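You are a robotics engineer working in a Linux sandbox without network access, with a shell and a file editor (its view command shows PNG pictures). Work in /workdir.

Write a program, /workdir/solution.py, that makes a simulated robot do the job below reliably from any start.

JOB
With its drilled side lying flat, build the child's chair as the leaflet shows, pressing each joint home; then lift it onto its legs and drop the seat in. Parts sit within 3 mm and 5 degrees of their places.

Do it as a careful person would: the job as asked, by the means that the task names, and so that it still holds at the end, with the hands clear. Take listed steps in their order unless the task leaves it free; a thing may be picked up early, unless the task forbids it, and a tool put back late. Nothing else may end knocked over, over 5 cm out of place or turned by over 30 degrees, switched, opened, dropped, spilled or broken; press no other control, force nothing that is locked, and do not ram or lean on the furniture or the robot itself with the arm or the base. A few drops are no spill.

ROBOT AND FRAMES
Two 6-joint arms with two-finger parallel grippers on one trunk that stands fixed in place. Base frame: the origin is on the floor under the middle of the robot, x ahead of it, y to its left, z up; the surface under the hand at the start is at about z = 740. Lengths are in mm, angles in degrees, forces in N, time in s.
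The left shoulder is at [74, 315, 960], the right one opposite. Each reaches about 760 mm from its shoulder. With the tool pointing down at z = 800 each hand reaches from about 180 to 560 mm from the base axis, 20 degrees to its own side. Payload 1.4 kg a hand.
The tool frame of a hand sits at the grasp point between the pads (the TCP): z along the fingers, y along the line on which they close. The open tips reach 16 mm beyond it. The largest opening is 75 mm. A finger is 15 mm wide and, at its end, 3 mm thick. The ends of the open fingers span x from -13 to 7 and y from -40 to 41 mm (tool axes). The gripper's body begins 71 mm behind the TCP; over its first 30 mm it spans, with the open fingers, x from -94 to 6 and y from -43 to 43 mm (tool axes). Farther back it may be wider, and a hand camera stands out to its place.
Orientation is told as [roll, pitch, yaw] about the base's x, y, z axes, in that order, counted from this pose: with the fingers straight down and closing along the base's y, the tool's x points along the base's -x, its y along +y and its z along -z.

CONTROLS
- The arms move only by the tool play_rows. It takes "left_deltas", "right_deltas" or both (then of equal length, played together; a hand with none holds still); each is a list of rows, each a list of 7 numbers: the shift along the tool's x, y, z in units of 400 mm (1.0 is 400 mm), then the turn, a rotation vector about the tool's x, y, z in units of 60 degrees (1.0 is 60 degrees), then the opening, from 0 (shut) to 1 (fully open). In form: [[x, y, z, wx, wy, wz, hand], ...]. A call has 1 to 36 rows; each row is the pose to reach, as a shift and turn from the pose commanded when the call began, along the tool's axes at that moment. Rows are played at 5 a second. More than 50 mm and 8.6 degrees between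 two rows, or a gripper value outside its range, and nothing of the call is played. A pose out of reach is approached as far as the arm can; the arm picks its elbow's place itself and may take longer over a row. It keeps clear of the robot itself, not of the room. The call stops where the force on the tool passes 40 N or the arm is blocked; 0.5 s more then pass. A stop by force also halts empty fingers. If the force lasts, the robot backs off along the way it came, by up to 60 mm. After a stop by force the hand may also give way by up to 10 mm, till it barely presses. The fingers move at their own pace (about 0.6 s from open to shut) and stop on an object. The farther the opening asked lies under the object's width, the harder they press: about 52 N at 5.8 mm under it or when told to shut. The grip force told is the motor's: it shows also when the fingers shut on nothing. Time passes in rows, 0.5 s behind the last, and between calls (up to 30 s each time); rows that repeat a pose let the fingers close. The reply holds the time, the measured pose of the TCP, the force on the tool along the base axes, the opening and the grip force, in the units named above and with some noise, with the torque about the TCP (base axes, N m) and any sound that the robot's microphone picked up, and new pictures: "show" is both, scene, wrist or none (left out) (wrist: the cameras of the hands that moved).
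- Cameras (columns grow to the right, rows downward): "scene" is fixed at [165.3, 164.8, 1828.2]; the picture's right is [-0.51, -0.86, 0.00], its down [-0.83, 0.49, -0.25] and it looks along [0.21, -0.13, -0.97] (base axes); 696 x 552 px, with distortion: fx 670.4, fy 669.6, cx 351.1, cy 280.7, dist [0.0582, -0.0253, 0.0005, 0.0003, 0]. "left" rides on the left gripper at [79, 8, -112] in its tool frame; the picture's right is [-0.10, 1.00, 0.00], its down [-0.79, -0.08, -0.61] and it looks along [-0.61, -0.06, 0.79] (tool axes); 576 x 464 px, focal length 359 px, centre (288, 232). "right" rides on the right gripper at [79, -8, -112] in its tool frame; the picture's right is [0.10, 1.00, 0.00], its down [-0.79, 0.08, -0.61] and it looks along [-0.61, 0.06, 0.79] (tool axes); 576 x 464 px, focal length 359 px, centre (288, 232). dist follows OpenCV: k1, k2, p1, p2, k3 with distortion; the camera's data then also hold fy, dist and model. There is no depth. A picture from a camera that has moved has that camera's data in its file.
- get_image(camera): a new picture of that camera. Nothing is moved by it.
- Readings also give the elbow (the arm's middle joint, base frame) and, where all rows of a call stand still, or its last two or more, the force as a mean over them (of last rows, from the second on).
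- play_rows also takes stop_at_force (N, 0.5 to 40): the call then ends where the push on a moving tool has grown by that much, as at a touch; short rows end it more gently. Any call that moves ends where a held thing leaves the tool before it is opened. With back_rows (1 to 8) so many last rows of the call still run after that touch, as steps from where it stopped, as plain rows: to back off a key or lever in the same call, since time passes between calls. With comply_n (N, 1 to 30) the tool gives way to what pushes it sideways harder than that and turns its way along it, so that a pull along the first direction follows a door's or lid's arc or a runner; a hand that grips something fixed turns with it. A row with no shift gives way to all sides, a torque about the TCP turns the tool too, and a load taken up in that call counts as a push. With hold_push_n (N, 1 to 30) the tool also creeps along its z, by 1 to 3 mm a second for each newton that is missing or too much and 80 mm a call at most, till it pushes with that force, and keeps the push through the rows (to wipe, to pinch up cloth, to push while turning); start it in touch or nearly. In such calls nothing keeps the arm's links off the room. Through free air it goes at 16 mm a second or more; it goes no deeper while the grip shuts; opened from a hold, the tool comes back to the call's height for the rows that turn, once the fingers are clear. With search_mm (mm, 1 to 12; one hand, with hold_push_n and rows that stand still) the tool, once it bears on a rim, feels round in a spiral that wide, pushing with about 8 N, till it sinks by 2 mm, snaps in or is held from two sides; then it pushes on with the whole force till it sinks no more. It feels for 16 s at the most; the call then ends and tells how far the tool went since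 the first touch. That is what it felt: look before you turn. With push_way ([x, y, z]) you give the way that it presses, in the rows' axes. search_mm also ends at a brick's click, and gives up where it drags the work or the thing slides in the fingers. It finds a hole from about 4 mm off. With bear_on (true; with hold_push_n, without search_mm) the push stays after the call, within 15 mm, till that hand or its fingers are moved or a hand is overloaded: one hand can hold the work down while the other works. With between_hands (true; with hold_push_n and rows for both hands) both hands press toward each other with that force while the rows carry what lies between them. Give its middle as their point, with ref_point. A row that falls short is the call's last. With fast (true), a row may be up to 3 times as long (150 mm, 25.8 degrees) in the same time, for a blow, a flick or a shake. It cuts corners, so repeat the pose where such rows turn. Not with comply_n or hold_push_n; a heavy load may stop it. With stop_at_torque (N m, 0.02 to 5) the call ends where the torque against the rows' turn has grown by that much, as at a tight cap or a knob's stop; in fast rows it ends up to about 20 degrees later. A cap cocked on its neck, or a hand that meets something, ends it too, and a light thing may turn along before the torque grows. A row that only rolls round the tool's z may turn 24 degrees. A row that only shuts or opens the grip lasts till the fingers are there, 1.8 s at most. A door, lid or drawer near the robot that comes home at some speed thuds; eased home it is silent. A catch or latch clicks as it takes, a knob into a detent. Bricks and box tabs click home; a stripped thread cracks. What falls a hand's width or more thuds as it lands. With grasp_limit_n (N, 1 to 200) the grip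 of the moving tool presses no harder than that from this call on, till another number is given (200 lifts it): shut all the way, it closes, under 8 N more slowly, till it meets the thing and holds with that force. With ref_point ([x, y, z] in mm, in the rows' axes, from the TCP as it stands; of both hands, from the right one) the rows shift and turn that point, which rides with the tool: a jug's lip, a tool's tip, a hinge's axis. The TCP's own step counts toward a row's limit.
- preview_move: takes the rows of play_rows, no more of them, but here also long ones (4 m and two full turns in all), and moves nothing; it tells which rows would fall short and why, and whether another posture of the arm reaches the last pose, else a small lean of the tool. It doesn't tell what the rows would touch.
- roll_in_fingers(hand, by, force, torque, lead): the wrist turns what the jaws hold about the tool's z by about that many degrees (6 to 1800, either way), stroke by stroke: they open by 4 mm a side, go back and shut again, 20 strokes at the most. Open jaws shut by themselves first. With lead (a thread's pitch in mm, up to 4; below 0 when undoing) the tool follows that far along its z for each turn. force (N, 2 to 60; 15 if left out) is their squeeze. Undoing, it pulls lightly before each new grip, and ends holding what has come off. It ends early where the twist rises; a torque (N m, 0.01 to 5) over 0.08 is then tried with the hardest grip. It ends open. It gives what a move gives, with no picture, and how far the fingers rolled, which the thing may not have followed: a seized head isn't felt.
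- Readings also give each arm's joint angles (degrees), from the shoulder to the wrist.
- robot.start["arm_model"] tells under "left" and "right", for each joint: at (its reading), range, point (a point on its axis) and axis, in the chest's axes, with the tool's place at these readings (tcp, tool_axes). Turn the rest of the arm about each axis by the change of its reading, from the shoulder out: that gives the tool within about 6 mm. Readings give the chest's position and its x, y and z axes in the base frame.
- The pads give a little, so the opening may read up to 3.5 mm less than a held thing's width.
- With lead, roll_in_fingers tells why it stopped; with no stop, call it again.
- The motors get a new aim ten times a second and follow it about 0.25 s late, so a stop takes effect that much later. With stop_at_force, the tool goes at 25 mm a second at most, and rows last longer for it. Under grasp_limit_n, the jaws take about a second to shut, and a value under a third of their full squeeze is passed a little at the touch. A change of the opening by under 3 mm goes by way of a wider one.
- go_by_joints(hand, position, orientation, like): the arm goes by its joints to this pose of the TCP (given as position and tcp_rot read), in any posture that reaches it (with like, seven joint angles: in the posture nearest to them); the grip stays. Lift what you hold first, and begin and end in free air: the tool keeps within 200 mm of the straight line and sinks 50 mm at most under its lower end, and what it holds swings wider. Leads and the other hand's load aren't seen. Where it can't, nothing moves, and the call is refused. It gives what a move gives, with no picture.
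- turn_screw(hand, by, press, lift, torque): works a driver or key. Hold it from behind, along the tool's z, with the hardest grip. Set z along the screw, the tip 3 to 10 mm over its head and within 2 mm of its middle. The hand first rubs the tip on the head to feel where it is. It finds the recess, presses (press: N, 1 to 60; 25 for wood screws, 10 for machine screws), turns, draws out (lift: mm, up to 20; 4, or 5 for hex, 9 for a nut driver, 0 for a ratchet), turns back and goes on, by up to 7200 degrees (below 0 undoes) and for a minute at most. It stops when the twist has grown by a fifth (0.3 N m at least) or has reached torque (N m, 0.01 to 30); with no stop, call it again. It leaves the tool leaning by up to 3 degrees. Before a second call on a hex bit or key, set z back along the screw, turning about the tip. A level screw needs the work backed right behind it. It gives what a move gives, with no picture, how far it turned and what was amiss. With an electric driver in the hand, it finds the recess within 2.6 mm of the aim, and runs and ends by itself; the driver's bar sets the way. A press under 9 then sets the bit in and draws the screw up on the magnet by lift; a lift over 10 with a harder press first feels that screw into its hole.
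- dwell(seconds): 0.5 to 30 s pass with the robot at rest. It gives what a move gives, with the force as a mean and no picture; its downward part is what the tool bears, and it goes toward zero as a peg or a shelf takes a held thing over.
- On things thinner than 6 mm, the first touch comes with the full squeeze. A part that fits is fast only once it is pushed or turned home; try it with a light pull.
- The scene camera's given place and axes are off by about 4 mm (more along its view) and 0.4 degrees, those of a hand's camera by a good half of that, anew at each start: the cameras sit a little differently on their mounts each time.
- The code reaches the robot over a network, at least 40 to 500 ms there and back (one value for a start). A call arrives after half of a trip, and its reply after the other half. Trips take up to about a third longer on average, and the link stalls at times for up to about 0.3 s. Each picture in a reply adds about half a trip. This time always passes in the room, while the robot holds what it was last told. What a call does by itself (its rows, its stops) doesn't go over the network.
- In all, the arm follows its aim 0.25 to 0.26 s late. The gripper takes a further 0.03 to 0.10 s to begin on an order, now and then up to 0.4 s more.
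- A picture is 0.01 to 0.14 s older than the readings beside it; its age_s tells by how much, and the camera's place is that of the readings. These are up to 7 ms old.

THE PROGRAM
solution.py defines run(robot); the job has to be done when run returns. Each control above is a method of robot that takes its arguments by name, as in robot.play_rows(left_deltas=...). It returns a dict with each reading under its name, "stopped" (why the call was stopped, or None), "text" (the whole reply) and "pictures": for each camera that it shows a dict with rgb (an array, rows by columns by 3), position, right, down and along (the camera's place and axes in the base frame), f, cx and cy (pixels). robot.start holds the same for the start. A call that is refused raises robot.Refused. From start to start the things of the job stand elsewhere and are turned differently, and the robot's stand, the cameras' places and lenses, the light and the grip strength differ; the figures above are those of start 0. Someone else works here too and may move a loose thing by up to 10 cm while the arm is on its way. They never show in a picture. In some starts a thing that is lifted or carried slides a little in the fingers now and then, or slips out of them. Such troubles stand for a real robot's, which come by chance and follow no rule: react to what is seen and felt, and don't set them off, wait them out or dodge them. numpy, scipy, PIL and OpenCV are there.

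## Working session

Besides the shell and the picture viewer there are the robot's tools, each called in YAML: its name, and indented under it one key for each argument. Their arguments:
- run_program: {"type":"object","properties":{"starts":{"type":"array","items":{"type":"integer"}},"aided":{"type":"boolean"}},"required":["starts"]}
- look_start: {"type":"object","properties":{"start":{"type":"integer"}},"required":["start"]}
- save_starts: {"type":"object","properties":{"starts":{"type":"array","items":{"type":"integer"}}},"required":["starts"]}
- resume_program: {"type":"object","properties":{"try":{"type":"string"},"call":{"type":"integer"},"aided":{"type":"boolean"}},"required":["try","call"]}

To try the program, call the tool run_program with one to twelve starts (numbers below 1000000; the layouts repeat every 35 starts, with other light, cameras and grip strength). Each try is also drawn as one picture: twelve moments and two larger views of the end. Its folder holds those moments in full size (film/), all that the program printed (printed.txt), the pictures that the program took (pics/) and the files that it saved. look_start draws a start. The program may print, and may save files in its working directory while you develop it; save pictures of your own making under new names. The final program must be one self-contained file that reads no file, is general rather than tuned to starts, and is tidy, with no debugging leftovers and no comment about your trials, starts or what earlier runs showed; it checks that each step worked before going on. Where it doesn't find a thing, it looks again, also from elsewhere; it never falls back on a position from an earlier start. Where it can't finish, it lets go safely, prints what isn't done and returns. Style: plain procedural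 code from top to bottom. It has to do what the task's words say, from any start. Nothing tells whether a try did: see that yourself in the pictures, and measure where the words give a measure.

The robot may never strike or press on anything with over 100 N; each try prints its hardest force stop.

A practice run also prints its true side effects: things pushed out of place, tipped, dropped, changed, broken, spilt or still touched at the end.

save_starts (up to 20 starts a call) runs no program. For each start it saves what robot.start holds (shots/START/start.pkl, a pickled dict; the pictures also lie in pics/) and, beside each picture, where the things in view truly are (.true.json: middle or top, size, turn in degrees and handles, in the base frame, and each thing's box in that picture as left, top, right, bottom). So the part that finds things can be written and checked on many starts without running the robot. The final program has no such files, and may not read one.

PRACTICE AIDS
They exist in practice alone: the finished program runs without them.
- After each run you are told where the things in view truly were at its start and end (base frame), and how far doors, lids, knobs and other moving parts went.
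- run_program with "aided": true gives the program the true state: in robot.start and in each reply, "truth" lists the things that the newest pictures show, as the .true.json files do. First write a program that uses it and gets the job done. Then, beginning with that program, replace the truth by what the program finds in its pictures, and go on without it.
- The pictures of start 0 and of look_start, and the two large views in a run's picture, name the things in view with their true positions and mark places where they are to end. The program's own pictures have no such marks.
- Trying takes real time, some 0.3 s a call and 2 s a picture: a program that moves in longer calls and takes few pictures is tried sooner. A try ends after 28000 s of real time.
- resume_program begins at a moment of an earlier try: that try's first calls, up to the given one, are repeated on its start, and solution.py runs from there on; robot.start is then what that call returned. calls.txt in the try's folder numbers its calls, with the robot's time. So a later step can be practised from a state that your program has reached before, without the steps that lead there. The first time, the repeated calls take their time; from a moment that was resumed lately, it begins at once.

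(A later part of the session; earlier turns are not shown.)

```bash
cd /workdir && cat src/h_build.py src/i_run.py dev/e12.py dev/trace.py dev/mk.sh
```

```text
# ---------------------------------------------------------------- the drilled side


def frame_grasps():
    """Grasps from above, across the pale rail or a leg of a side frame, about where it balances."""
    spots = [(abs(y + 23) / 30, (-28, y, 1), np.pi / 2, 36) for y in (-38, -23, -8)] + [(0.5, (-64, y, 1), 0, 28) for y in (-96, 96)]
    return [(cost + abs(lean) / 150, tool_pose(point, yaw + flip, lean * DEG) @ shift(0, 0, -10), width)
            for cost, point, yaw, width in spots for flip in (0, np.pi) for lean in range(-50, 51, 10)]


def awkwardness(T):
    """Nothing if the arms reach all joints of a side frame at this pose."""
    far = np.linalg.norm((apply(T, (*HOLES[5], 0)) - shoulder("right"))[:2])
    near = max(380, JOB["edge"] + 140)
    return max(0, far - 555) / 30 + max(0, near - T[0, 3]) / 12 + max(0, T[0, 3] - 430) / 20 + max(0, abs(heading(T)) / DEG - 8) / 6


def lay_out_side(robot):
    """Brings the drilled side, feet first, to where the arms reach all its holes."""
    while awkwardness(where("lower")) > 0.5:
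        now = where("lower")
        spots = [pose(rot(2, yaw * DEG), (x, now[1, 3] + y, TABLE + 9))
                 for x in range(380, 441, 12) for y in range(-48, 49, 8) for yaw in (0, 3, -3, 7, -7, 12, -12, 18, -18, 25, -25)]
        spots = list(free_spots("lower", [T for T in spots if awkwardness(T) < awkwardness(now) - 0.4], 9))
        station = [(awkwardness(T) + abs(heading(T)) + cost, T)
                   for cost, some in ((0, free_spots("lower", spots, 20)), (0.4, spots)) for T in some]
        plan = choose(SIDE, "lower", frame_grasps(), [station, [(0, now)]], 40)
        if plan is NO_PLAN:
            return
        carry(robot, plan)


# ---------------------------------------------------------------- dowels


def rail_place(k):
    return shift(*HOLES[k], 119)


def socket(k, top):
    """The part that has a hole, a dowel's pose in it, and its depth."""
    return (f"rail {k}", shift(0, 0, 104), 26) if top else ("lower", shift(*HOLES[k], 15), 14)


def dowel_in(hole):
    base, S, _ = hole
    return next((name for name in bodies() if THINGS[name]["solids"] is DOWEL and THINGS[name]["parent"] == base
                 and apart(THINGS[name]["T"], S)[0] < 20), None)


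def dowel_grasps(source):
    """Grasps near the top of a dowel, and the poses that it may be taken to have. Of a lying one, x points down."""
    if source[2, 2] > 0.7:
        return ([(abs(lean - 25) / 60, tool_pose((0, 0, 18), 0, lean * DEG) @ shift(0, 0, -8), 8) for lean in range(-5, 66, 10)],
                [source @ S for S in turns(24)])
    tools = [tool_pose((0, 0, 0), 0, lean * DEG) for lean in range(45, 96, 10)]
    level = pose(rot(2, np.arctan2(source[1, 2], source[0, 2])) @ rot(1, np.pi / 2), source[:3, 3])
    return [(0, shift(*(2.5, 0, 12) - apply(G, (7, 0, 16))) @ G, 8) for G in tools], [level, level @ pose(rot(0, np.pi))]


def plan_dowel(name, source, hole):
    grasps, sources = dowel_grasps(source)
    plans = []
    for hand in SIDE:
        stations = [[(0.3 * abs(wrapped(heading(T) - bearing(hand, T[:3, 3]))) * T[2, 2], T) for T in poses]
                    for poses in (sources, [where(hole[0]) @ hole[1] @ S for S in turns(24)])]
        plans.append(choose([hand], name, grasps, stations, 48))
    return min(plans, key=lambda plan: plan["cost"])


def move_dowel(robot, name, hole):
    base, _, depth = hole
    plan = plan_dowel(name, where(name), hole)
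    if plan is NO_PLAN:
        raise Mishap(f"no arm can take {name} to its hole")
    relabel(name, inv(where(name)) @ plan["poses"][0])
    S = inv(where(base)) @ plan["poses"][1]
    hand = grasp(robot, plan)
    lift(robot, hand, 45)
    mate(robot, hand, base, S, [(0, 0, -20)], depth)
    press(robot, hand, where(name)[:3, 3], 8)
    reply = release(robot, hand, base)
    put(name, S, spread(0.3, 0.5), base)
    loosen("lower", lying(2.5, 0.8))
    share = track(view_in(reply, hand)).get(name, 1)
    note('placed', share, truth(name), truth('lower'))  #DEV
    if share < 0.3 and track(look_from_above(robot, where(name)[:3, 3], 200, 0.6)).get(name, 1) < 0.3:
        attach(name, None)
        raise missed(name)


def fit_dowel(robot, k, top):
    """Puts a dowel in a hole; one that no arm can take there goes by way of another hole."""
    hole = socket(k, top)
    if dowel_in(hole):
        return
    spare = [name for name in bodies() if THINGS[name]["solids"] is DOWEL and THINGS[name]["parent"] in ("tray", None)]
    if not spare:
        raise Mishap("a dowel is missing")
    name = min(spare, key=lambda name: (THINGS[name]["parent"] == "tray", where(name)[0, 3] + where(name)[1, 3] / 10))
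    direct = plan_dowel(name, where(name), hole)["cost"]
    if direct > 1.8:
        stops = [socket(j, top) for j in range(6) if j != k and not dowel_in(socket(j, top))]
        relays = cheapest_first((max(plan_dowel(name, where(name), stop)["cost"],
                                     plan_dowel(name, where(stop[0]) @ stop[1], hole)["cost"]), stop) for stop in stops)
        if relays and relays[0][0] < direct - 0.6:
            move_dowel(robot, name, relays[0][1])
    move_dowel(robot, name, hole)


# ---------------------------------------------------------------- rails


def rail_grasps(name, heights, leans):
    """Grasps across a lying rail. The leans are those of the tool once the rail stands."""
    half = THINGS[name]["solids"][0]["corners"].max(0)
    flat = int(abs(where(name)[2, 1]) > 0.7)
    return [(abs(z) / 400, turns(4)[flat] @ tool_pose((min(0, half[flat] - 20), 0, z), 0, lean * DEG, roll), 2 * half[1 - flat])
            for z in heights for lean in leans for roll in (0, np.pi)]


def either_way(T, cost=0.0):
    return [(cost, T @ S) for S in turns(2)]


def plan_squaring(k, T):
    grasps = [(abs(lean) / 100 + 0.1 * (n % 2), tool_pose((0, 0, 102), n * np.pi / 2, lean * DEG), (18, RAIL_WIDTHS[k])[n % 2])
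              for n in range(4) for lean in range(-60, 71, 10)]
    ends = [(0.2 * apart(end, T)[1], end) for _, end in either_way(where("lower") @ rail_place(k))]
    return choose(SIDE, f"rail {k}", grasps, [[(0, T)], ends], 0)


def plan_standing(k, sources):
    grasps = rail_grasps(f"rail {k}", (-60, -30, 0, 30, 60, 90), range(35, 116, 10))
    stands = [where("lower") @ rail_place(k) @ S for S in turns(24)[:12]]
    stands = either_way(stands[0]) + cheapest_first(option for T in stands[1:] for option in either_way(T, 0.7 + plan_squaring(k, T)["cost"]))
    return choose(SIDE, f"rail {k}", grasps, [stands, [option for cost, T in sources for option in either_way(T, cost)]], 50)


def plan_rail_laying(name, spot):
    grasps = [(cost, S @ G, width) for cost, G, width in rail_grasps(name, (-50, 0, 50), range(60, 121, 15)) for S in turns(2)
              if (where(name) @ S)[2, :3] @ G[:3, 2] < 0]
    return choose(SIDE, name, grasps, [[(0, spot)], [(0, where(name))]], 40)


def leave_rail(robot, hand, k):
    """Lets go of a rail on its dowel. Till it has snapped home it may lean and turn."""
    name, reply = f"rail {k}", release(robot, hand, "lower")
    put(name, rail_place(k) @ pose(rot(2, heading(THINGS[name]["T"]))), spread((0.5, 0.5, 0.4), (0.15, 0.15, 3)), "lower")
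    THINGS[name]["fast"] = bool(HEARD)
    if not HEARD:
        loosen(name, spread(0.7, 3.5), where(name) @ shift(0, 0, -110))
    loosen("lower", lying(2.5, 0.8))
    seen = sees(view_in(reply, hand), name)
    note('left', HEARD, untwist(inv(rail_place(k)) @ THINGS[name]["T"]) / spread(1, 1), truth(name), truth('lower'))  #DEV
    if not seen:
        raise missed(name)


def askew(name):
    return abs(wrapped(heading(inv(where("lower")) @ where(name)), np.pi))


def stand_rail(robot, k):
    """Stands a rail on its dowel. If it is in line it is pressed home, else let go of before it can snap."""
    name = f"rail {k}"
    now = where(name)
    plan = plan_standing(k, [(0, now)])
    if plan["cost"] > 3.3:
        spots = (pose(rot(2, yaw) @ now[:3, :3], (x, y, now[2, 3]))
                 for x, y, yaw in RANDOM.uniform((250, -600, -np.pi), (650, 400, np.pi), (4000, 3)))
        lay_handier(robot, name, free_spots(name, spots, 18), plan_rail_laying, lambda sources: plan_standing(k, sources))
        plan = plan_standing(k, [(0, where(name))])
    if plan is NO_PLAN:
        raise Mishap(f"no arm can take {name} to its dowel")
    relabel(name, inv(where(name)) @ plan["poses"][1])
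    S = inv(where("lower")) @ plan["poses"][0]
    hand = grasp(robot, plan)
    lift(robot, hand, 50)
    HEARD.clear()
    mate(robot, hand, "lower", shift(0, 0, 7) @ S, [(0, 0, -110)], 19, [(0, 0, z) for z in (-130, -122, -114)])
    if askew(name) < 2 * DEG:
        ease(robot, hand, holding_at(hand, "lower", S), pace=5)
        snap_home(robot, hand, where(name)[:3, 3], (8, 13))
    leave_rail(robot, hand, k)


def square_rail(robot, k):
    """Takes a standing rail by its top, turns it in line with the leg and presses it home."""
    name = f"rail {k}"
    plan, back = plan_squaring(k, where(name)), inv(where("lower"))
    loosen(name, spread(0, (1.5, 1.5, 1)), where(name) @ shift(0, 0, -110))
    HEARD.clear()
    hand = grasp(robot, plan)
    S = back @ plan["poses"][1]
    ARMS[hand]["burden"] = heft(hand)
    glide(robot, hand, shift(0, 0, 5) @ where(hand))
    for _ in range(3):
        if not HEARD:
            reply = ease(robot, hand, holding_at(hand, "lower", shift(0, 0, 6) @ S), "wrist", pace=10)
            loosen("lower", lying(1.5, 0.5))
            check_hold(hand, view_in(reply, hand))
            note('twisted', untwist(inv(where("lower") @ S) @ where(name)) / spread(1, 1), truth(name), truth('lower'))  #DEV
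            if askew(name) < 1.5 * DEG:
                ease(robot, hand, holding_at(hand, "lower", S), pace=5)
                snap_home(robot, hand, where(name)[:3, 3], (12, 20))
                break
    leave_rail(robot, hand, k)


def in_place(name, S):
    distance, angle = apart(where(name), where("lower") @ S)
    return distance < 1.8 and angle < 2.5 * DEG


def fit_rail(robot, k):
    rail = THINGS[f"rail {k}"]
    if rail["parent"] != "lower":
        stand_rail(robot, k)
    if not rail["fast"]:
        square_rail(robot, k)
    if not rail["fast"] and not (JOB["setbacks"] and any(in_place(f"rail {k}", S) for _, S in either_way(rail_place(k)))):
        raise Mishap(f"rail {k} does not snap home")


# ---------------------------------------------------------------- the second side

UPPER_PLACE = shift(0, 0, 238)


def plan_upper(sources):
    return choose(SIDE, "upper", frame_grasps(), [[(0, where("lower") @ UPPER_PLACE)], sources], 36)


def plan_frame_laying(name, spot):
    return choose(SIDE, name, frame_grasps(), [[(0, spot)], [(0, where(name))]], 40)


def fit_upper(robot):
    now = where("upper")
    if THINGS["upper"]["parent"] == "lower":
        return
    if plan_upper([(0, now)])["cost"] > 3:
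        spots = (shift(x, y, 0) @ now @ pose(rot(2, yaw)) for x, y, yaw in RANDOM.normal(size=(4000, 3)) * (80, 80, 0.5))
        lay_handier(robot, "upper", free_spots("upper", spots, 15), plan_frame_laying, plan_upper)
    hand = grasp(robot, plan_upper([(0, where("upper"))]))
    lift(robot, hand, 50)
    checkpoint('upper held')  #DEV
    HEARD.clear()
    mate(robot, hand, "lower", shift(0, 0, 1) @ UPPER_PLACE, np.c_[HOLES, np.full(6, -9)][[2, 3, 5]], 13, np.c_[HOLES, np.full(6, -25)])
    checkpoint('upper on')  #DEV
    snap_home(robot, hand, where(hand)[:3, 3], (12, 20))
    reply = release(robot, hand, "lower")
    put("upper", UPPER_PLACE, spread((0.5, 0.5, 3), (1, 1, 0.2)), "lower")
    loosen("lower", lying(2.5, 0.8))
    track(view_in(reply, hand))
    note('upper', HEARD, untwist(inv(UPPER_PLACE) @ THINGS["upper"]["T"]) / spread(1, 1), truth("upper"), truth('lower'))  #DEV


def press_joint(robot, k):
    """Presses the second side down on a rail with shut fingertips."""
    def tips(yaw, lean, height):
        return tool_pose(apply(where("upper"), (*HOLES[k], 9 + height)), yaw, lean) @ shift(-7, 0, -16)

    options = []
    for hand in SIDE:
        around, ahead = obstacles(hand, parked=True), bearing(hand, tips(0, 0, 0)[:3, 3])
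        for swerve, lean in itertools.product(np.arange(-30, 31, 15) * DEG, np.arange(5, 66, 10) * DEG):
            T = tips(ahead + swerve, lean, 30)
            options.append((abs(swerve) + abs(lean - 0.25) + strain(hand, T) + crowding(hand, T, around, 0), hand, ahead + swerve, lean))
    if not cheapest_first(options):
        raise Mishap(f"no arm reaches joint {k}")
    _, hand, yaw, lean = cheapest_first(options)[0]
    note('plan', 'joint', hand, float(_), lean / DEG)  #DEV
    park(robot, PARTNER[hand])
    ARMS[hand]["opening"] = 0
    reply = travel(robot, hand, joints_for(hand, tips(yaw, lean, 30)), "wrist")
    loosen("lower", lying(2, 0.6))
    track(view_in(reply, hand))
    ease(robot, hand, tips(yaw, lean, 0))
    press(robot, hand, apply(where("upper"), (*HOLES[k], 9)), min(24, 12 / np.sin(lean)))
    glide(robot, hand, tips(yaw, lean, 35))
    note('joint', k, HEARD, truth("upper"))  #DEV


# ---------------------------------------------------------------- standing the chair up, and its seat

SEAT_PLACE = pose(np.array([[0, 0, 1], [-1, 0, 0], [0, -1, 0]]), (-1, 1.5, 119))
FEET = np.array(list(itertools.product([-200], (-110, 110), (-9, 247))))


def seat_grasps():
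    """Grasps of the seat's front edge that point about at its middle."""
    return [(abs(y) / 300 + abs(swerve), tool_pose((-103, y, -4.5), np.arctan2(-y, 103) + swerve, np.pi / 2, roll), 9)
            for y in (-70, -35, 0, 35, 70) for swerve in (-0.2, 0, 0.2) for roll in (-np.pi / 2, np.pi / 2)]


def seat_tilts():
    """A wrist that cannot lie level takes the seat at a slant; the seat then tips to suit the fingers."""
    return [(dip / 30, where("seat") @ pose(rot(1, dip * DEG), (-103, 0, -4.5)) @ shift(103, 0, 4.5)) for dip in range(0, 25, 6)]


def seat_effort(holds, around, T):
    """The cost of bringing the seat to the chair at the pose T, in the best of these holds."""
    far, near = (T @ shift(20, out, 0) @ SEAT_PLACE for out in (70, 0))
    options = cheapest_first((cost + sum(strain(hand, S @ G, inv(G)[:3, 3], 3) for S in (far, near)), hand, G) for cost, hand, G in holds)
    return min((cost + crowding(hand, far @ G, around[hand], 26) for cost, hand, G in options[:2]), default=np.inf)


def chair_grasps():
    """Grasps of the chair's seat rails that are in line with its centre of mass."""
    across = [(shift(-28, -34, 238), 36), (pose(rot(0, np.pi), (-28, -34, 0)), 36), (pose(rot(0, -np.pi / 2), (-28, 96, 119)), 36),
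              (pose(rot(1, np.pi / 2) @ rot(2, np.pi / 2), (-27, 96, 119)), 18)]
    return [(abs(lean) / 100, S @ tool_pose((0, 0, 0), yaw, lean * DEG), width)
            for S, width in across for yaw in (-np.pi / 2, np.pi / 2) for lean in range(-40, 41, 8)]


def plan_chair_move(ends, sources):
    """The best plan for the chair in which the arm also has a free way."""
    grasps = chair_grasps()
    for _ in range(6):
        plan = choose(SIDE, "lower", grasps, [ends, sources], 30)
        if plan is NO_PLAN or has_way(plan):
            return plan
        grasps = [option for option in grasps if option[1] is not plan["G"]]
    return NO_PLAN


def plan_chair_laying(name, spot):
    return choose(SIDE, name, chair_grasps(), [[(0, spot)], [(0, where(name))]], 30)


def stand_up(robot):
    """Lifts the chair onto its legs, then turns it till a hand can bring the seat."""
    plans = (choose([hand], "seat", [option], [seat_tilts()], 60) for hand in SIDE for option in seat_grasps())
    holds = cheapest_first((plan["cost"], plan["hand"], plan["G"]) for plan in plans if plan is not NO_PLAN)[:12]
    spots = (pose(rot(2, yaw * DEG) @ rot(1, -np.pi / 2), (x, y, TABLE + 200)) @ shift(0, 0, -119)
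             for x in range(300, 740, 30) for y in range(-520, 401, 40) for yaw in range(0, 360, 15))
    spots = [T for T in free_spots("lower", spots, 30) if on_table(apply(T, FEET), 30)]
    around = {hand: obstacles(hand, "lower", parked=True) for hand in SIDE}
    good = cheapest_first((seat_effort(holds, around, T), T) for T in spots)[:30]
    if not good:
        raise Mishap("there is no place for the chair to which an arm can bring the seat")

    def rating(T):
        return min(seat_effort(holds, around, T), good[0][0] + 1.5 + min(np.dot(apart(T, spot), (0.002, 0.8)) for _, spot in good))

    station = [(rating(T), T) for T in spots]
    if where("lower")[2, 0] < 0.9:
        spots = (pose(rot(2, yaw), (x, y, TABLE + 9)) for x, y, yaw in RANDOM.uniform((250, -400, -np.pi), (600, 400, np.pi), (6000, 3)))
        lay_handier(robot, "lower", free_spots("lower", spots, 20), plan_chair_laying, lambda sources: plan_chair_move(station, sources))
        carry(robot, plan_chair_move(station, [(0, where("lower"))]))
        checkpoint('chair stands')  #DEV
    for _ in range(3):
        note('chair', apply(where("lower"), (0, 0, 119))[:2], np.arctan2(*where("lower")[1::-1, 1]) / DEG // 1, rating(where("lower")))  #DEV
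        limit = rating(where("lower")) - 1
        plan = plan_chair_move([option for option in station if option[0] < limit], [(0, where("lower"))])
        if plan is NO_PLAN:
            return
        carry(robot, plan)
        checkpoint('chair set down')  #DEV


def lower_seat(robot):
    """Slides the seat's notches round the back legs and lowers it onto the rails."""
    plan = choose(SIDE, "seat", seat_grasps(), [seat_tilts()] + [[(0, where("lower") @ shift(24, out, 0) @ SEAT_PLACE)] for out in (0, 30)], 20)
    if plan is NO_PLAN:
        raise Mishap("no arm can take the seat to the chair")
    tilt = inv(where("seat")) @ plan["poses"][0]
    hand = grasp(robot, dict(plan, G=tilt @ plan["G"]))
    relabel("seat", tilt)
    loosen("seat", spread(1, 3), where(hand))
    lift(robot, hand, 50 + 200 * tilt[0, 2])
    corners = np.array([(112, -108, -4), (112, 108, -4), (-78, 0, -4)])
    watcher = bring_near(robot, hand, "lower", shift(45, 65, 0) @ SEAT_PLACE, corners + 10 * UP)
    line_up(robot, hand, "lower", shift(26, 34, 0) @ SEAT_PLACE, corners[:2], watcher, [2])
    checkpoint('seat lined up')  #DEV
    ease(robot, hand, holding_at(hand, "lower", shift(24, 20, 0) @ SEAT_PLACE), pace=4)
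    loosen("lower", lying(3, 1))
    line_up(robot, hand, "lower", shift(21, 4, 0) @ SEAT_PLACE, corners, watcher, [2])
    ease(robot, hand, holding_at(hand, "lower", shift(3, 3, 0) @ SEAT_PLACE), pace=4)
    note('seat down', untwist(inv(where("lower") @ SEAT_PLACE) @ where("seat")) / spread(1, 1), truth("seat"))  #DEV
    checkpoint('seat down')  #DEV
    reply = release(robot, hand, "lower", 8)
    put("seat", shift(0, 4, 0) @ SEAT_PLACE, spread((4, 4, 2), 1), "lower")
    loosen("lower", lying(3, 1))
    track(picture(robot, watcher))
    track(view_in(reply, hand))
    note('seat left', untwist(inv(SEAT_PLACE) @ THINGS["seat"]["T"]) / spread(1, 1), truth("seat"), truth("lower"))  #DEV


def push_seat_home(robot):
    """The fingers draw the seat forward as they leave; their tips push it back against the legs."""
    def tips(out):
        reach = max(G[0, :3] @ (x, 0, 16) for x in (-4, 7))
        return where("lower") @ SEAT_PLACE @ shift(-9 - reach - out, 0, 1) @ G

    plan = choose(SIDE, "seat", seat_grasps(), [[(0, where("lower") @ shift(0, 40, 0) @ SEAT_PLACE)]], 0)
    if plan is NO_PLAN:
        raise Mishap("no arm can push the seat home")
    hand, G = plan["hand"], plan["G"]
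    ARMS[hand]["opening"] = 4
    track(view_in(travel(robot, hand, joints_for(hand, tips(28)), "wrist"), hand))
    ease(robot, hand, tips(-3), pace=4)
    reply = glide(robot, hand, tips(30), "wrist")
    put("seat", SEAT_PLACE, spread((3, 3, 2), 1), "lower")
    loosen("lower", lying(2, 0.6))
    track(view_in(reply, hand))


def drop_seat_in(robot):
    if THINGS["seat"]["parent"] != "lower" or THINGS["seat"]["T"][0, 3] > 3:
        lower_seat(robot)
    for _ in range(3):
        push_seat_home(robot)
        seen = sees(picture(robot, "scene"), "seat")
        note('seat pushed', seen, untwist(inv(SEAT_PLACE) @ THINGS["seat"]["T"]) / spread(1, 1), truth("seat"), truth("lower"))  #DEV
        if seen and in_place("seat", SEAT_PLACE):
            return
    raise Mishap("the seat does not lie in its place")


# ---------------------------------------------------------------- the whole job


def reachable(hand, poses):
    """The first of these poses to which a hand can take what it holds."""
    around = obstacles(hand, parked=True)
    for T in poses:
        tools = [holding_at(hand, None, shift(0, 0, z) @ T) for z in (0, 45)]
        if all(strain(hand, P) < 1 and crowding(hand, P, around, ARMS[hand]["gap"] + SPARE) < np.inf for P in tools):
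            return T
    raise Mishap(f"the {hand} hand finds no place for what it holds")


def put_back(robot, hand):
    """Returns what a hand holds to where it came from, or lays it near there."""
    name, (base, S) = ARMS[hand]["holds"], ARMS[hand]["source"]
    if apart(where(name), where(base) @ S)[0] < 15:
        release(robot, hand, base)
        return
    glide(robot, hand, shift(0, 0, 35) @ where(hand), pace=8)
    park(robot, PARTNER[hand])
    if base is None:
        spots = (shift(x, y, 0) @ pose(rot(2, yaw) @ S[:3, :3], S[:3, 3])
                 for x, y, yaw in RANDOM.normal(size=(600, 3)) * np.linspace((10, 10, 0.1), (200, 200, 2), 600))
        set_down(robot, hand, S if name == "seat" else reachable(hand, itertools.chain([S], free_spots(name, spots, 15))))
        return
    if THINGS[name]["solids"] is DOWEL:
        S = inv(where(base)) @ reachable(hand, (where(base) @ S @ turn for turn in turns(24)))
    mate(robot, hand, base, S, [(0, 0, -20)], 26 if base.startswith("rail") else 16)
    release(robot, hand, base)


def empty_hand(robot, hand):
    """Puts back what a hand still holds, or notes that it is gone, and gets the fingers clear."""
    arm = ARMS[hand]
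    if arm["holds"] and arm["gap"] < arm["width"] - 3:
        attach(arm["holds"], None)
        THINGS[arm["holds"]]["lost"] = True
        arm.update(holds=None, burden=(np.zeros(3), 0.0))
    if arm["holds"]:
        put_back(robot, hand)
    arm["bias"] = np.zeros(6)
    if clearance(hand, arm["q"], obstacles(hand), 18) < 18:
        if arm["opening"] == 0:
            set_jaws(robot, hand, arm["gap"] + 12)
        draw_back(robot, hand)


def persist(robot, step, *arguments):
    """Does a step; where it goes amiss, takes stock and tries again. Tells whether it got done."""
    for JOB["setbacks"] in range(5):
        try:
            if JOB["setbacks"]:
                for hand in SIDE:
                    empty_hand(robot, hand)
            if JOB["setbacks"] or any(thing["suspect"] for thing in THINGS.values()):
                note('REVIEW', [n for n in THINGS if THINGS[n]["suspect"]])  #DEV
                review(robot)
            step(robot, *arguments)
            return True
        except (Mishap, robot.Refused) as trouble:
            print(f"Setback: {trouble}.")
            note('SETBACK', step.__name__, arguments, trouble); checkpoint('setback')  #DEV
    return False
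def main(robot):
    survey(robot); checkpoint('surveyed')
    steps=([(lay_out_side,)]+[(fit_dowel,k,False) for k in (5,4,1,3,0,2)]+[(fit_rail,k) for k in (0,1,2,3,5,4)]+[(fit_dowel,k,True) for k in (5,4,1,3,0,2)]
       +[(fit_upper,)]+[(press_joint,k) for k in (0,2,3,1,4,5)]+[(stand_up,),(drop_seat_in,)])
    for s in steps:
        note('STEP',s[0].__name__,s[1:])
        if not persist(robot,*s): return
        checkpoint(s[0].__name__)
    for h in SIDE: park(robot,h)
    track(picture(robot,'scene'))
import pickle as _pk, time as _time
DEV={'n':0,'log':[],'draw':True,'out':None,'t':0}
np.set_printoptions(precision=2,suppress=True,linewidth=220)
def note(*a):
    if DEV['out'] is None: DEV['out']=open('notes.txt','w',buffering=1)
    print(f"[{DEV['t']:.0f}s c{len(DEV['log'])}]",*[(round(float(x),2) if isinstance(x,(float,np.floating)) else x) for x in a],file=DEV['out'])
def trace_view(view,shares):
    DEV['n']+=1
    note('  view',DEV['n'],view['camera'],len(shares),' '.join(f'{k}:{v:.2f}' for k,v in shares.items() if (v<.7 and THINGS[k]['parent']!='tray') or THINGS[k]['parent'] in ARMS))
    if not DEV['draw']: return
    names=[n for n in bodies() if THINGS[n]['solids'][0]['colour']!=OTHER]
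    im=cv2.resize((255*(view['rgb']/255)**.7).astype('u1'),None,fx=1.5,fy=1.5,interpolation=cv2.INTER_CUBIC)[...,::-1].copy()
    if names:
        l=outline(view,names)
        if len(l['X']):
            t,g=find_edges(view,l['pixels'],l['normals'],l['kind'],3)
            for p,ok in zip(l['pixels'],g&(abs(t)<1.5)): cv2.circle(im,tuple(int(x) for x in (((p+.5)*1.5-.5)*16)),14,(0,255,0) if ok else (0,0,255),-1,cv2.LINE_AA,4)
    cv2.imwrite(f"v{DEV['n']:03d}_{view['camera']}.jpg",im,[cv2.IMWRITE_JPEG_QUALITY,85])
def dump_state():
    return _pk.dumps(({k:{a:b for a,b in v.items() if a!='solids'} for k,v in THINGS.items()},{k:solid_key(v['solids']) for k,v in THINGS.items()},ARMS,LENSES,BELIEF,globals().get('JOB')))
def _named(): return dict(FRAME=FRAME,DOWEL=DOWEL,TRAY=TRAY,SEAT=SEAT,TRUNK=TRUNK,SEAT_STAND=SEAT_STAND,**{f'R{w}':v for w,v in RAILS.items()})
def solid_key(s):
    for k,v in _named().items():
        if s is v: return k
    return s
def load_state(b):
    t,s,a,l,be,j=_pk.loads(b); THINGS.clear(); THINGS.update(t); ARMS.update({h:dict({'adrift':False},**v) for h,v in a.items()}); LENSES.update(l); BELIEF.update(be)
    if j is not None: JOB.update(j)
    for k in t: THINGS[k]['solids']=_named()[s[k]] if isinstance(s[k],str) else s[k]
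def checkpoint(tag=''):
    note('CHECKPOINT',tag); open(f"state{len(DEV['log']):04d}.pkl",'wb').write(dump_state())
class Logged:
    def __init__(s,r): s.r=r; s.start=r.start; s.Refused=r.Refused
    def __getattr__(s,k):
        def f(**kw):
            r=getattr(s.r,k)(**kw); DEV['t']=r.get('time',DEV['t']); DEV['log'].append((k,kw,{a:b for a,b in r.items() if a!='pictures'}))
            if r.get('truth'): DEV['truth']=r['truth']
            ex=[l for l in r['text'].split('\n') if not l.startswith(('time','left_','right_','chest','left joints','right joints','stops so far'))]
            if ex and k!='get_image': note('   >>',' | '.join(ex))
            return r
        return f
def truth(name):
    T=where(name); key={'dowel':'dowel','lower':'left side','upper':'right side','seat':'drop-in','tray':'zzz'}.get(name.split()[0]) or {36:'pine',18:'thin',48:'wide'}[RAIL_WIDTHS[int(name[-1])]]
    c=[t for t in DEV.get('truth',[]) if key in t['name']]
    if not c: return '|-'
    t=min(c,key=lambda t:np.linalg.norm(t['centre']-T[:3,3]))
    if np.linalg.norm(t['centre']-T[:3,3])>30 and ' ' in name: return '|-'
    return f"|{name} T{[int(x) for x in t['centre']]} y{t['yaw']:.0f} t{t['tilt']} d{(T[:3,3]-t['centre']).round(1)}"
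def resume(robot,path):
    load_state(open('/workdir/runs/'+path,'rb').read()); take_readings(robot.start)
#!/bin/bash
# usage: mk.sh experiment.py
cd /workdir; (echo 'import os; os.environ["OMP_NUM_THREADS"]=os.environ["OPENBLAS_NUM_THREADS"]="1"'; cat src/[a-y]_*.py dev/trace.py dev/$1; cat <<'F'

def run(robot):
    import traceback
    t0=_time.time()
    try: main(Logged(robot))
    except Exception: note(traceback.format_exc()); print(traceback.format_exc()[-500:])
    finally:
        note('wall',_time.time()-t0,'cpu',_time.process_time()); checkpoint('end'); _pk.dump((robot.start,DEV['log']),open('log.pkl','wb'))
F
) > solution.py; python3 -m py_compile solution.py
```

```bash
cd /workdir && cat src/d_vision.py src/d_zfind.py
```

```text
# ---------------------------------------------------------------- seeing

FINGER_EDGES = np.array([[(7, 2.93, 9.2), (7, 6.51, -10.82)], [(7, 9.23, -18.48), (7, 21.17, -46.93)],
                         [(-44.2, 1.48, -30.29), (-26.27, 0.25, -10.71)]])
SEARCH_STAGES = (((1.3, 7), (0.5, 5)), ((0.6, 5), (0.25, 4), (0.1, 3)))


def above(x, limit, softness):
    return 0.5 + 0.5 * np.tanh((x - limit) / softness)


def sorted_pixels(camera, rgb):
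    """Sorts the pixels by their colour relative to the green mat's."""
    logs = np.log(cv2.GaussianBlur(rgb, (0, 0), 0.9) + 6)
    tones = np.dstack([logs.mean(2), logs[..., 0] - logs[..., 1], logs[..., 1] - logs[..., 2]])
    lens, few = LENSES[camera], tones[::3, ::3].reshape(-1, 3)
    if lens["mat"] is None:
        green = few[(few[:, 2] - few[:, 1] > 0.22) & (few[:, 2] > -0.02)]
    else:
        green = few[(np.abs(few - lens["mat"]) < (0.7, 0.05, 0.06)).all(1)]
    if len(green) > 1500 or lens["mat"] is None:
        lens["mat"] = np.r_[np.percentile(green[:, 0], 60), np.median(green[:, 1:], axis=0)]
    light, red, yellow = np.moveaxis(tones - lens["mat"].astype(np.float32), 2, 0)
    mat = (1 - above(red, 0.085, 0.04)) * above(light, -1.05, 0.15)
    pale = above(red + yellow, 0.23, 0.06) * (1 - mat) * above(light, -0.95, 0.15)
    dark = (1 - mat) * (1 - pale) * above(-light, 0.5, 0.15)
    dull = np.maximum(dark, 0.55 * (1 - mat) * (1 - pale) * above(-light, -0.15, 0.15))
    wood = pale * above(red + yellow, 0.37, 0.04)
    return {"rgb": rgb, "kinds": np.dstack([1 - mat, dark, pale, wood, dull]), "green": mat * (np.abs(yellow) < 0.1)}


def make_view(camera, picture):
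    view = {"camera": camera, "f": np.array([picture["f"], picture.get("fy", picture["f"])]),
            "dist": picture.get("dist", np.zeros(5)), "centre": np.array([picture["cx"], picture["cy"]]) - 0.5,
            "T": where(camera + " camera"), **sorted_pixels(camera, picture["rgb"].astype(np.float32))}
    rows, columns = view["rgb"].shape[:2]
    pixels = np.dstack(np.meshgrid(np.arange(3.5, columns, 8), np.arange(3.5, rows, 8)))
    rays = np.dstack([(pixels - view["centre"]) / view["f"], np.ones(pixels.shape[:2])])
    rays[..., :2] += (pixels - project(view, rays)) / view["f"]
    robot = present_arm("left") + present_arm("right") + [(np.eye(4), TRUNK)]
    met = np.isfinite(cast(robot, view["T"][:3, 3], rays.reshape(-1, 3) @ view["T"][:3, :3].T)[0])
    view["hidden"] = cv2.resize(grown(met.reshape(rays.shape[:2]), 1).astype(np.uint8), (columns, rows)) > 0
    return view


def project(view, points):
    x, y = points[..., 0] / points[..., 2], points[..., 1] / points[..., 2]
    k1, k2, p1, p2, k3 = view["dist"]
    r = x * x + y * y
    s = 1 + r * (k1 + r * (k2 + r * k3)) + BELIEF["mean"][LENSES[view["camera"]]["at"]][0]
    return view["centre"] + view["f"] * np.stack([x * s + 2 * p1 * x * y + p2 * (r + 2 * x * x),
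                                                  y * s + p1 * (r + 2 * y * y) + 2 * p2 * x * y], -1)


def in_picture(view, points):
    ahead = (points[..., 2] > 30) & (np.abs(points[..., :2]).max(-1) < points[..., 2])
    pixels = project(view, np.where(ahead[..., None], points, 1))
    return ahead & (pixels > 5).all(-1) & (pixels < np.array(view["rgb"].shape[1::-1]) - 6).all(-1), pixels


def sample(image, pixels):
    return cv2.remap(image, pixels.astype(np.float32), None, cv2.INTER_LINEAR, borderMode=cv2.BORDER_REPLICATE)


def cast(shapes, eye, rays):
    """For each ray: at what multiple of its length it first meets a solid, and that solid's colour."""
    depth, colour = np.full(len(rays), np.inf), np.full(len(rays), MAT)
    units = rays / np.linalg.norm(rays, axis=1)[:, None]
    for T, solids in shapes:
        local_eye = apply(inv(T), eye)
        for s in solids:
            to = apply(T, s["middle"]) - eye
            beside = to @ to - s["radius"] ** 2
            near = np.flatnonzero(units @ to > np.sqrt(beside)) if beside > 0 else np.arange(len(rays))
            rate = (s["planes"][:, :3] @ T[:3, :3].T) @ rays[near].T + 1e-12
            t = -(s["planes"][:, :3] @ local_eye + s["planes"][:, 3])[:, None] / rate
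            enter, leave = np.where(rate < 0, t, -np.inf).max(0), np.where(rate > 0, t, np.inf).min(0)
            hit = (enter < leave) & (enter > 0) & (enter < depth[near])
            depth[near[hit]], colour[near[hit]] = enter[hit], s["colour"]
    return depth, colour


def edge_points(name, eye, focal):
    """Rows of point, direction, colour and weight along the edges of a thing that face the eye."""
    rows = []
    for s in THINGS[name]["solids"]:
        if s["colour"] == OTHER:
            continue
        facing = (s["planes"][:, :3] @ eye + s["planes"][:, 3] > 0)[s["edges"][:, 2:]].sum(1)
        p, q = s["corners"][s["edges"][(facing == 1) | (facing == 2) & (len(s["planes"]) == 6), :2].T]
        length = np.linalg.norm(q - p, axis=1)
        pixels = length * focal / np.maximum(np.linalg.norm((p + q) / 2 - eye, axis=1), 120)
        counts = (pixels / np.clip(pixels / 12, 3, 7)).astype(int) + 1
        k = np.repeat(np.arange(len(p)), counts)
        t = (np.arange(len(k)) - (np.cumsum(counts) - counts)[k] + 0.5) / counts[k]
        t /= t + (1 - t) * np.clip(np.linalg.norm(q - eye, axis=1) / np.linalg.norm(p - eye, axis=1), 0.4, 2.5)[k]
        rows.append(np.c_[p[k] + t[:, None] * (q - p)[k], ((q - p) / length[:, None])[k], np.full(len(k), s["colour"]),
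                          (np.minimum(pixels / 8, np.sqrt(pixels / 8)) / counts)[k]])
    return np.vstack(rows)


def outline(view, names):
    """The points of these things at which the picture should show a change of colour."""
    camera = where(view["camera"] + " camera")
    rows = []
    for k, name in enumerate(names):
        M = inv(camera) @ where(name)
        E = edge_points(name, inv(M)[:3, 3], view["f"][0])
        rows.append(np.c_[apply(M, E[:, :3]), E[:, 3:6] @ M[:3, :3].T, E[:, 6:], np.full(len(E), k)])
    E = np.vstack(rows)
    E = E[in_picture(view, E[:, :3])[0]]
    X = E[:, :3]
    pixels = project(view, X)
    normals = (project(view, X + E[:, 3:6]) - pixels)[:, ::-1] * (1, -1)
    normals /= np.linalg.norm(normals, axis=1)[:, None] + 1e-9
    aside = np.pad(normals, ((0, 0), (0, 1))) * X[:, 2:] / view["f"][0]
    rays = np.vstack([X + k * aside for k in (0, -3, -0.2, 0.2, 3, -6, 6)]) @ camera[:3, :3].T
    shapes = [(where(n), THINGS[n]["solids"]) for n in bodies() if n != "room"] + present_arm("left") + present_arm("right")
    depth, colour = (a.reshape(7, -1) for a in cast(shapes, camera[:3, 3], rays))
    own = colour == E[:, 6]
    beyond = np.where(own[2], colour[3], colour[2])
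    good = ((depth[0] > 1 - 0.5 / X[:, 2]) & (colour[1] == colour[2]) & (colour[3] == colour[4]) & (own[2] != own[3])
            & (colour != OTHER).all(0) & ((E[:, 6] != CARD) | (beyond == MAT)))
    normals[own[3]] *= -1
    kind = np.where(E[:, 6] == DARK, 4, np.where(beyond == CARD, 3, 2))
    found = {"X": X, "pixels": pixels, "normals": normals, "kind": kind, "weight": E[:, 7], "owner": E[:, 8].astype(int)}
    return {key: value[good] for key, value in found.items()}


def pixel_rates(view, X, ways):
    """How far points move in the picture, along the given ways, with a small motion in the camera's frame."""
    g = np.c_[ways, -(ways * X[:, :2]).sum(1) / X[:, 2]] * view["f"][0] / X[:, 2:]
    return np.c_[g, np.cross(X, g)]


def find_edges(view, pixels, normals, kind, reach):
    """How far along each normal the colour kind ends, and whether such an end was found."""
    t = np.arange(-2 * reach - 8, 2 * reach + 9) / 2
    lines = pixels[:, None] + t[:, None] * normals[:, None]
    along, each = (normals[:, ::-1] * (1, -1))[:, None], np.arange(len(pixels))
    own = sample(view["kinds"], lines)[each, :, kind]
    rgb = np.mean([sample(view["rgb"], lines + k * along) for k in (-1.5, -0.5, 0.5, 1.5)], axis=0)
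    fit = own[:, 3:-13] * (1 - own[:, 13:-3])
    slope = np.linalg.norm(rgb[:, 10:-6] - rgb[:, 6:-10], axis=2)
    slope = np.minimum(slope / (slope * (fit > 0.3) + 1e-3).max(1)[:, None], 1)
    best = (np.minimum(fit, 0.5) * (0.5 + slope) * (1 - 0.3 * (t[8:-8] / reach) ** 2)).argmax(1)
    around = rgb[each[:, None], best[:, None] + np.arange(17)]
    change = around[:, 12:15].mean(1) - around[:, 2:5].mean(1)
    steep = np.einsum("ntc,nc->nt", around[:, 4:-2] - around[:, 2:-4], change)
    steep = np.maximum(steep - 0.3 * steep.max(1)[:, None], 0)
    return t[best + 8] + steep @ np.arange(-2.5, 3, 0.5) / (steep.sum(1) + 1e-9), fit[each, best] > 0.3


def rough_match(view, line, root, unsure, stages):
    """Tries random changes of the unknowns, root @ z, and gives the z whose outline fits best."""
    some = np.argsort(RANDOM.random(len(unsure)) / np.minimum(unsure, 5) ** 2)[:220]
    X, pixels, normals, kind, owner, weight = (line[key][some] for key in ("X", "pixels", "normals", "kind", "owner", "weight"))
    motion = root[:-3].reshape(-1, 6, root.shape[1])[owner]
    rates = np.stack([np.einsum("ni,nij->jn", pixel_rates(view, X, np.tile(way, (len(X), 1))), motion)
                      for way in np.eye(2)], -1)
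    best, each = np.zeros((1, root.shape[1])), np.arange(len(X))
    for width, step in stages:
        tries = np.repeat(best, 1500 // len(best), axis=0)
        tries = np.vstack([best, tries + width * RANDOM.normal(size=tries.shape) * RANDOM.uniform(0.2, 1.3, (len(tries), 1))])
        at = pixels + np.tensordot(tries, rates, 1)
        inside, outside = (sample(view["kinds"], at + s * step * normals)[:, each, kind] for s in (-1, 1))
        best = tries[np.argsort(-(inside * (1 - outside)) @ weight)[:12]]
    return best[0]


def match(view, names):
    """Fits the unknowns to a picture. Gives the new mean and covariance, for each thing in sight the
    share of its outline that was found, and the things that took a random search. The belief is left as it was."""
    prior, cov = BELIEF["mean"].copy(), BELIEF["cov"]
    camera, lens = view["camera"] + " camera", LENSES[view["camera"]]["at"]
    result, rough = (prior, cov, {}), []
    for round_ in range(9):
        line = outline(view, names)
        n = len(line["X"])
        if n < 6:
            break
        into, own = adjoint(inv(where(camera))), sensitivity(camera)
        G = np.vstack([into @ (sensitivity(name) - own) for name in names] + [np.eye(len(prior))[lens]])
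        S = G @ cov @ G.T
        A = np.zeros((n, len(G)))
        A[np.arange(n)[:, None], 6 * line["owner"][:, None] + np.arange(6)] = pixel_rates(view, line["X"], line["normals"])
        A[:, -3:] = np.c_[((line["pixels"] - view["centre"]) * line["normals"]).sum(1), line["kind"] == 4, line["kind"] < 4]
        unsure = np.sqrt(((A @ S) * A).sum(1))
        if round_ == 0:
            reach = int(np.clip(3 * np.sort(unsure)[-4] + 2, 4, 14))
            rough = [name for k, name in enumerate(names) if (unsure[line["owner"] == k] > 5).sum() > 3]
        if rough and round_ < 2:
            values, vectors = np.linalg.eigh(S)
            values, vectors = values[values > 1e-11], vectors[:, values > 1e-11]
            z = rough_match(view, line, vectors * np.sqrt(values), unsure, SEARCH_STAGES[round_])
            BELIEF["mean"] = BELIEF["mean"] + cov @ G.T @ (vectors / np.sqrt(values)) @ z
            continue
        offsets, found = find_edges(view, line["pixels"], line["normals"], line["kind"], reach)
        offsets -= A[:, -2:] @ BELIEF["mean"][lens][1:]
        misfit, total = offsets, offsets + A @ G @ (BELIEF["mean"] - prior)
        noise = np.hypot(0.45, 0.15 * view["f"][0] / line["X"][:, 2])
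        for k in range(8):
            w = found * line["weight"] / noise ** 2 / (1 + (misfit / np.maximum(reach / 1.5 ** k, 1.5 * noise)) ** 2) ** 2
            H = A.T @ (A * w[:, None])
            gain = np.linalg.inv(np.eye(len(S)) + H @ S)
            pull = gain @ (A.T @ (w * total))
            misfit = total - A @ S @ pull
        BELIEF["mean"] = prior + cov @ G.T @ pull
        hits = found & (np.abs(misfit) < 2.5 * noise)
        result = (BELIEF["mean"], cov - cov @ G.T @ gain @ H @ G @ cov,
                  {name: np.r_[hits[line["owner"] == k], 1, 1].mean() for k, name in enumerate(names) if (line["owner"] == k).sum() >= 6})
        moved = np.percentile(np.abs(offsets - misfit), 98)
        if reach <= 4 and moved < 2:
            break
        reach = int(np.clip(2 * moved, max(reach // 2, 3), reach))
    BELIEF["mean"] = prior
    return *result, rough


def best_match(view, names):
    """Tries again where a fit that hangs on chance leaves something unexplained."""
    fits = [match(view, names)]
    while len(fits) < 3 and any(fits[-1][2].get(name, 0) < 0.75 for name in fits[-1][3]):
        fits.append(match(view, names))
    return max(fits, key=lambda fit: sum(share - 0.5 for share in fit[2].values()))[:3]


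def adopt(mean, cov):
    BELIEF.update(mean=mean, cov=(cov + cov.T) / 2)
    for thing in THINGS.values():
        thing["T"] = thing["T"] @ twist(mean[thing["at"]])
        mean[thing["at"]] = 0


def track(view, names=None):
    """Learns from the things that the picture shows about where they are expected.
    Gives the share of each one's outline that was found."""
    names, shares = names or parts_known(), {}
    while names:
        mean, cov, seen = best_match(view, names)
        shares.update(seen)
        poor = [name for name in seen if seen[name] < 0.5]
        if all(THINGS[name]["solids"] is DOWEL and THINGS[name]["parent"] not in ARMS for name in poor) and len(poor) < len(seen):
            adopt(mean, cov)
            break
        names = [name for name in seen if name not in poor]
    view["T"] = where(view["camera"] + " camera")
    for name in shares:
        THINGS[name]["suspect"] |= shares[name] < 0.15 and THINGS[name]["parent"] is None
    trace_view(view, shares)  #DEV
    return shares


def sight_fingers(view):
    """Finds how a hand's camera sits on its mount from the outline of the fingers."""
    hand = view["camera"]
    prior, cov, at = BELIEF["mean"].copy(), BELIEF["cov"], THINGS[hand + " camera"]["at"]
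    lines = np.array([(np.linspace(a, b, 12)[::s] + (0, ARMS[hand]["gap"] / 2, 0)) * (1, s, 1)
                      for s in (-1, 1) for a, b in FINGER_EDGES])
    for reach in (18, 12, 8, 5, 3, 3):
        X = apply(inv(where(hand + " camera")) @ where(hand), lines)
        pixels = project(view, X)
        normals = np.repeat((pixels[:, -1] - pixels[:, 0])[:, ::-1] * (1, -1), 12, axis=0)
        normals /= np.linalg.norm(normals, axis=1)[:, None]
        offsets, found = find_edges(view, pixels.reshape(-1, 2), normals, np.zeros(len(normals), int), reach)
        A = -pixel_rates(view, X.reshape(-1, 3), normals)[found]
        noise = np.diag(0.6 * (1 + (offsets[found] * 4 / reach) ** 2))
        gain = cov[:, at] @ A.T @ np.linalg.inv(A @ cov[at, at] @ A.T + noise)
        BELIEF["mean"] = prior + gain @ (offsets[found] + A @ BELIEF["mean"][at])
    if (found & (np.abs(offsets) < 0.7)).sum() >= 30:
        adopt(BELIEF["mean"], cov - gain @ A @ cov[at])
        return True
    BELIEF["mean"] = prior
    return False


# ---------------------------------------------------------------- finding things

GRID = np.stack(np.meshgrid(np.arange(100, 860, 2.0), np.arange(-760, 660, 2.0), indexing="ij"), -1)


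def silhouette(view, shapes):
    """Which pixels of a view the shapes cover."""
    image = np.zeros(view["rgb"].shape[:2], np.uint8)
    back = inv(view["T"])
    for T, solids in shapes:
        for s in solids:
            X = apply(back @ T, s["corners"])
            if (np.abs(X[:, :2]).max(1) > 1.1 * X[:, 2]).any():
                X = apply(back @ T, s["points"])
                X = X[np.abs(X[:, :2]).max(1) < 1.1 * X[:, 2]]
            if len(X):
                cv2.fillConvexPoly(image, cv2.convexHull(np.round(project(view, X) * 16).astype(np.int32)), 1, shift=4)
    return image


def grown(mask, cells):
    return cv2.dilate(mask.astype(np.uint8), np.ones((2 * cells + 1,) * 2)) > 0


def evidence(view, name, colour):
    """For each pixel: above 0 if it has this colour and no other thing explains it, below 0 on bare mat."""
    others = [(where(n), [s for s in THINGS[n]["solids"] if s["colour"] != OTHER and min(s["colour"], PALE) == colour])
              for n in bodies() if not rides_on(n, name)]
    bare = cv2.erode(1 - view["kinds"][..., 0], np.ones((3, 3)))
    return -2 * bare + view["kinds"][..., colour] * ~grown(silhouette(view, others), 2)


def slice_at(view, layer, height):
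    """A picture layer carried onto a level plane, and where the view sees that plane."""
    seen, pixels = in_picture(view, apply(inv(view["T"]), np.dstack([GRID, np.full(GRID.shape[:2], height)])))
    return sample(layer, pixels), seen & (sample(view["hidden"].astype(np.uint8), pixels) == 0)


def footprint(shapes, size=GRID.shape[:2], origin=GRID[0, 0]):
    """The shapes from above, drawn on a grid of 2 mm."""
    image = np.zeros(size, np.uint8)
    for T, solids in shapes:
        for s in solids:
            cells = (apply(T, s["corners"])[:, 1::-1] - origin[::-1]) / 2
            cv2.fillConvexPoly(image, cv2.convexHull(np.round(cells * 16).astype(np.int32)), 1, shift=4)
    return image > 0


def likely_poses(views, parts, rest, turn, allowed):
    """Scores and poses at which a thing may lie that rests in the pose rest, turned by up to turn."""
    corners = apply(rest, np.vstack([s["corners"] for solids, _ in parts for s in solids]))
    maps = []
    for _, layers in parts:
        values, seen = zip(*(slice_at(view, layer, corners[:, 2].max() - 3) for view, layer in zip(views, layers)))
        maps.append(((np.array(values) * seen).sum(0) / np.maximum(np.sum(seen, axis=0), 1)).astype(np.float32))
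    half = int(np.linalg.norm(corners[:, :2], axis=1).max() / 2) + 6
    best, best_yaw = np.zeros(GRID.shape[:2], np.float32), np.zeros(GRID.shape[:2])
    for yaw in np.arange(0, turn, max(3 * DEG, 3 / half)):
        score = 0
        for (solids, _), values in zip(parts, maps):
            body = footprint([(pose(rot(2, yaw)) @ rest, solids)], (2 * half + 1,) * 2, np.full(2, -2.0 * half))
            rim = grown(body, 4) & ~body
            kernel = (body / body.sum() - 0.4 * rim / rim.sum()) / len(parts)
            score = score + cv2.filter2D(values, -1, kernel.astype(np.float32)) * allowed
        best_yaw[score > best] = yaw
        best = np.maximum(best, score)
    poses, least = [], max(0.3, 0.7 * best.max())
    while best.max() > least and len(poses) < 5:
        cell = np.unravel_index(best.argmax(), best.shape)
        poses.append((best[cell], pose(rot(2, best_yaw[cell]), (*GRID[cell], 0)) @ rest))
        best[np.linalg.norm(GRID - GRID[cell], axis=2) < 30] = 0
        best[footprint([(poses[-1][1], solids) for solids, _ in parts])] = 0
    return poses


def covered(views, parts, T):
    """The evidence that a thing covers in the views, and how many pixels that is."""
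    total = np.zeros(2)
    for solids, layers in parts:
        for view, layer in zip(views, layers):
            mask = silhouette(view, [(T, solids)]) & ~view["hidden"]
            total += np.array([cv2.mean(layer, mask)[0], 1]) * cv2.countNonZero(mask)
    return total


def best_fit(views, name, rests, turn, allowed, tilt=0):
    """The pose, out of those that the rests give, in which a thing explains the views best, or None."""
    solids = [s for s in THINGS[name]["solids"] if s["colour"] != OTHER][:1 if name == "tray" else 4]
    parts = [([s for s in solids if min(s["colour"], PALE) == colour], [evidence(view, name, colour) for view in views])
             for colour in {min(s["colour"], PALE) for s in solids}]
    size = max(s["radius"] for s in solids)
    fits = []
    for rest in rests:
        for promise, T in likely_poses(views, parts, rest, turn, allowed):
            score = covered(views, parts, T)
            for step in np.geomspace(10, 1, 250 if tilt else 120):
                v = RANDOM.normal(size=6) * (1, 1, tilt, tilt / size, tilt / size, 1 / size) * step * RANDOM.integers(0, 2, 6)
                other = pose(twist(v)[:3, :3] @ T[:3, :3], T[:3, 3] + v[:3])
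                score, T = max((score, T), (covered(views, parts, other), other), key=lambda pair: pair[0][0])
            note('    cand', name, T[:3, 3], heading(T) / DEG, promise, score[0], score[0] / (score[1] + 1))  #DEV
            if score[0] > (0.3, 0.6)[len(solids) > 1] * score[1] + 10:
                fits.append((promise * score[0] ** 2 / score[1], T))
    return max(fits, key=lambda fit: fit[0])[1] if fits else None


def merged(views):
    """One scene view out of several, with the arms left out where possible."""
    shown = np.array([~view["hidden"] for view in views], np.float32)[..., None] + 1e-4
    rgb = sum(view["rgb"] * weight for view, weight in zip(views, shown)) / shown.sum(0)
    return dict(views[0], hidden=shown.max(0)[..., 0] < 1, **sorted_pixels("scene", rgb))


def mat_map(views):
    """Where any of the views shows the bare mat."""
    mat = np.zeros(GRID.shape[:2], bool)
    for view in views:
        values, seen = slice_at(view, view["green"], TABLE)
        mat |= ~grown(~(seen & (values > 0.5)), 2)
    return grown(mat, 2)
```

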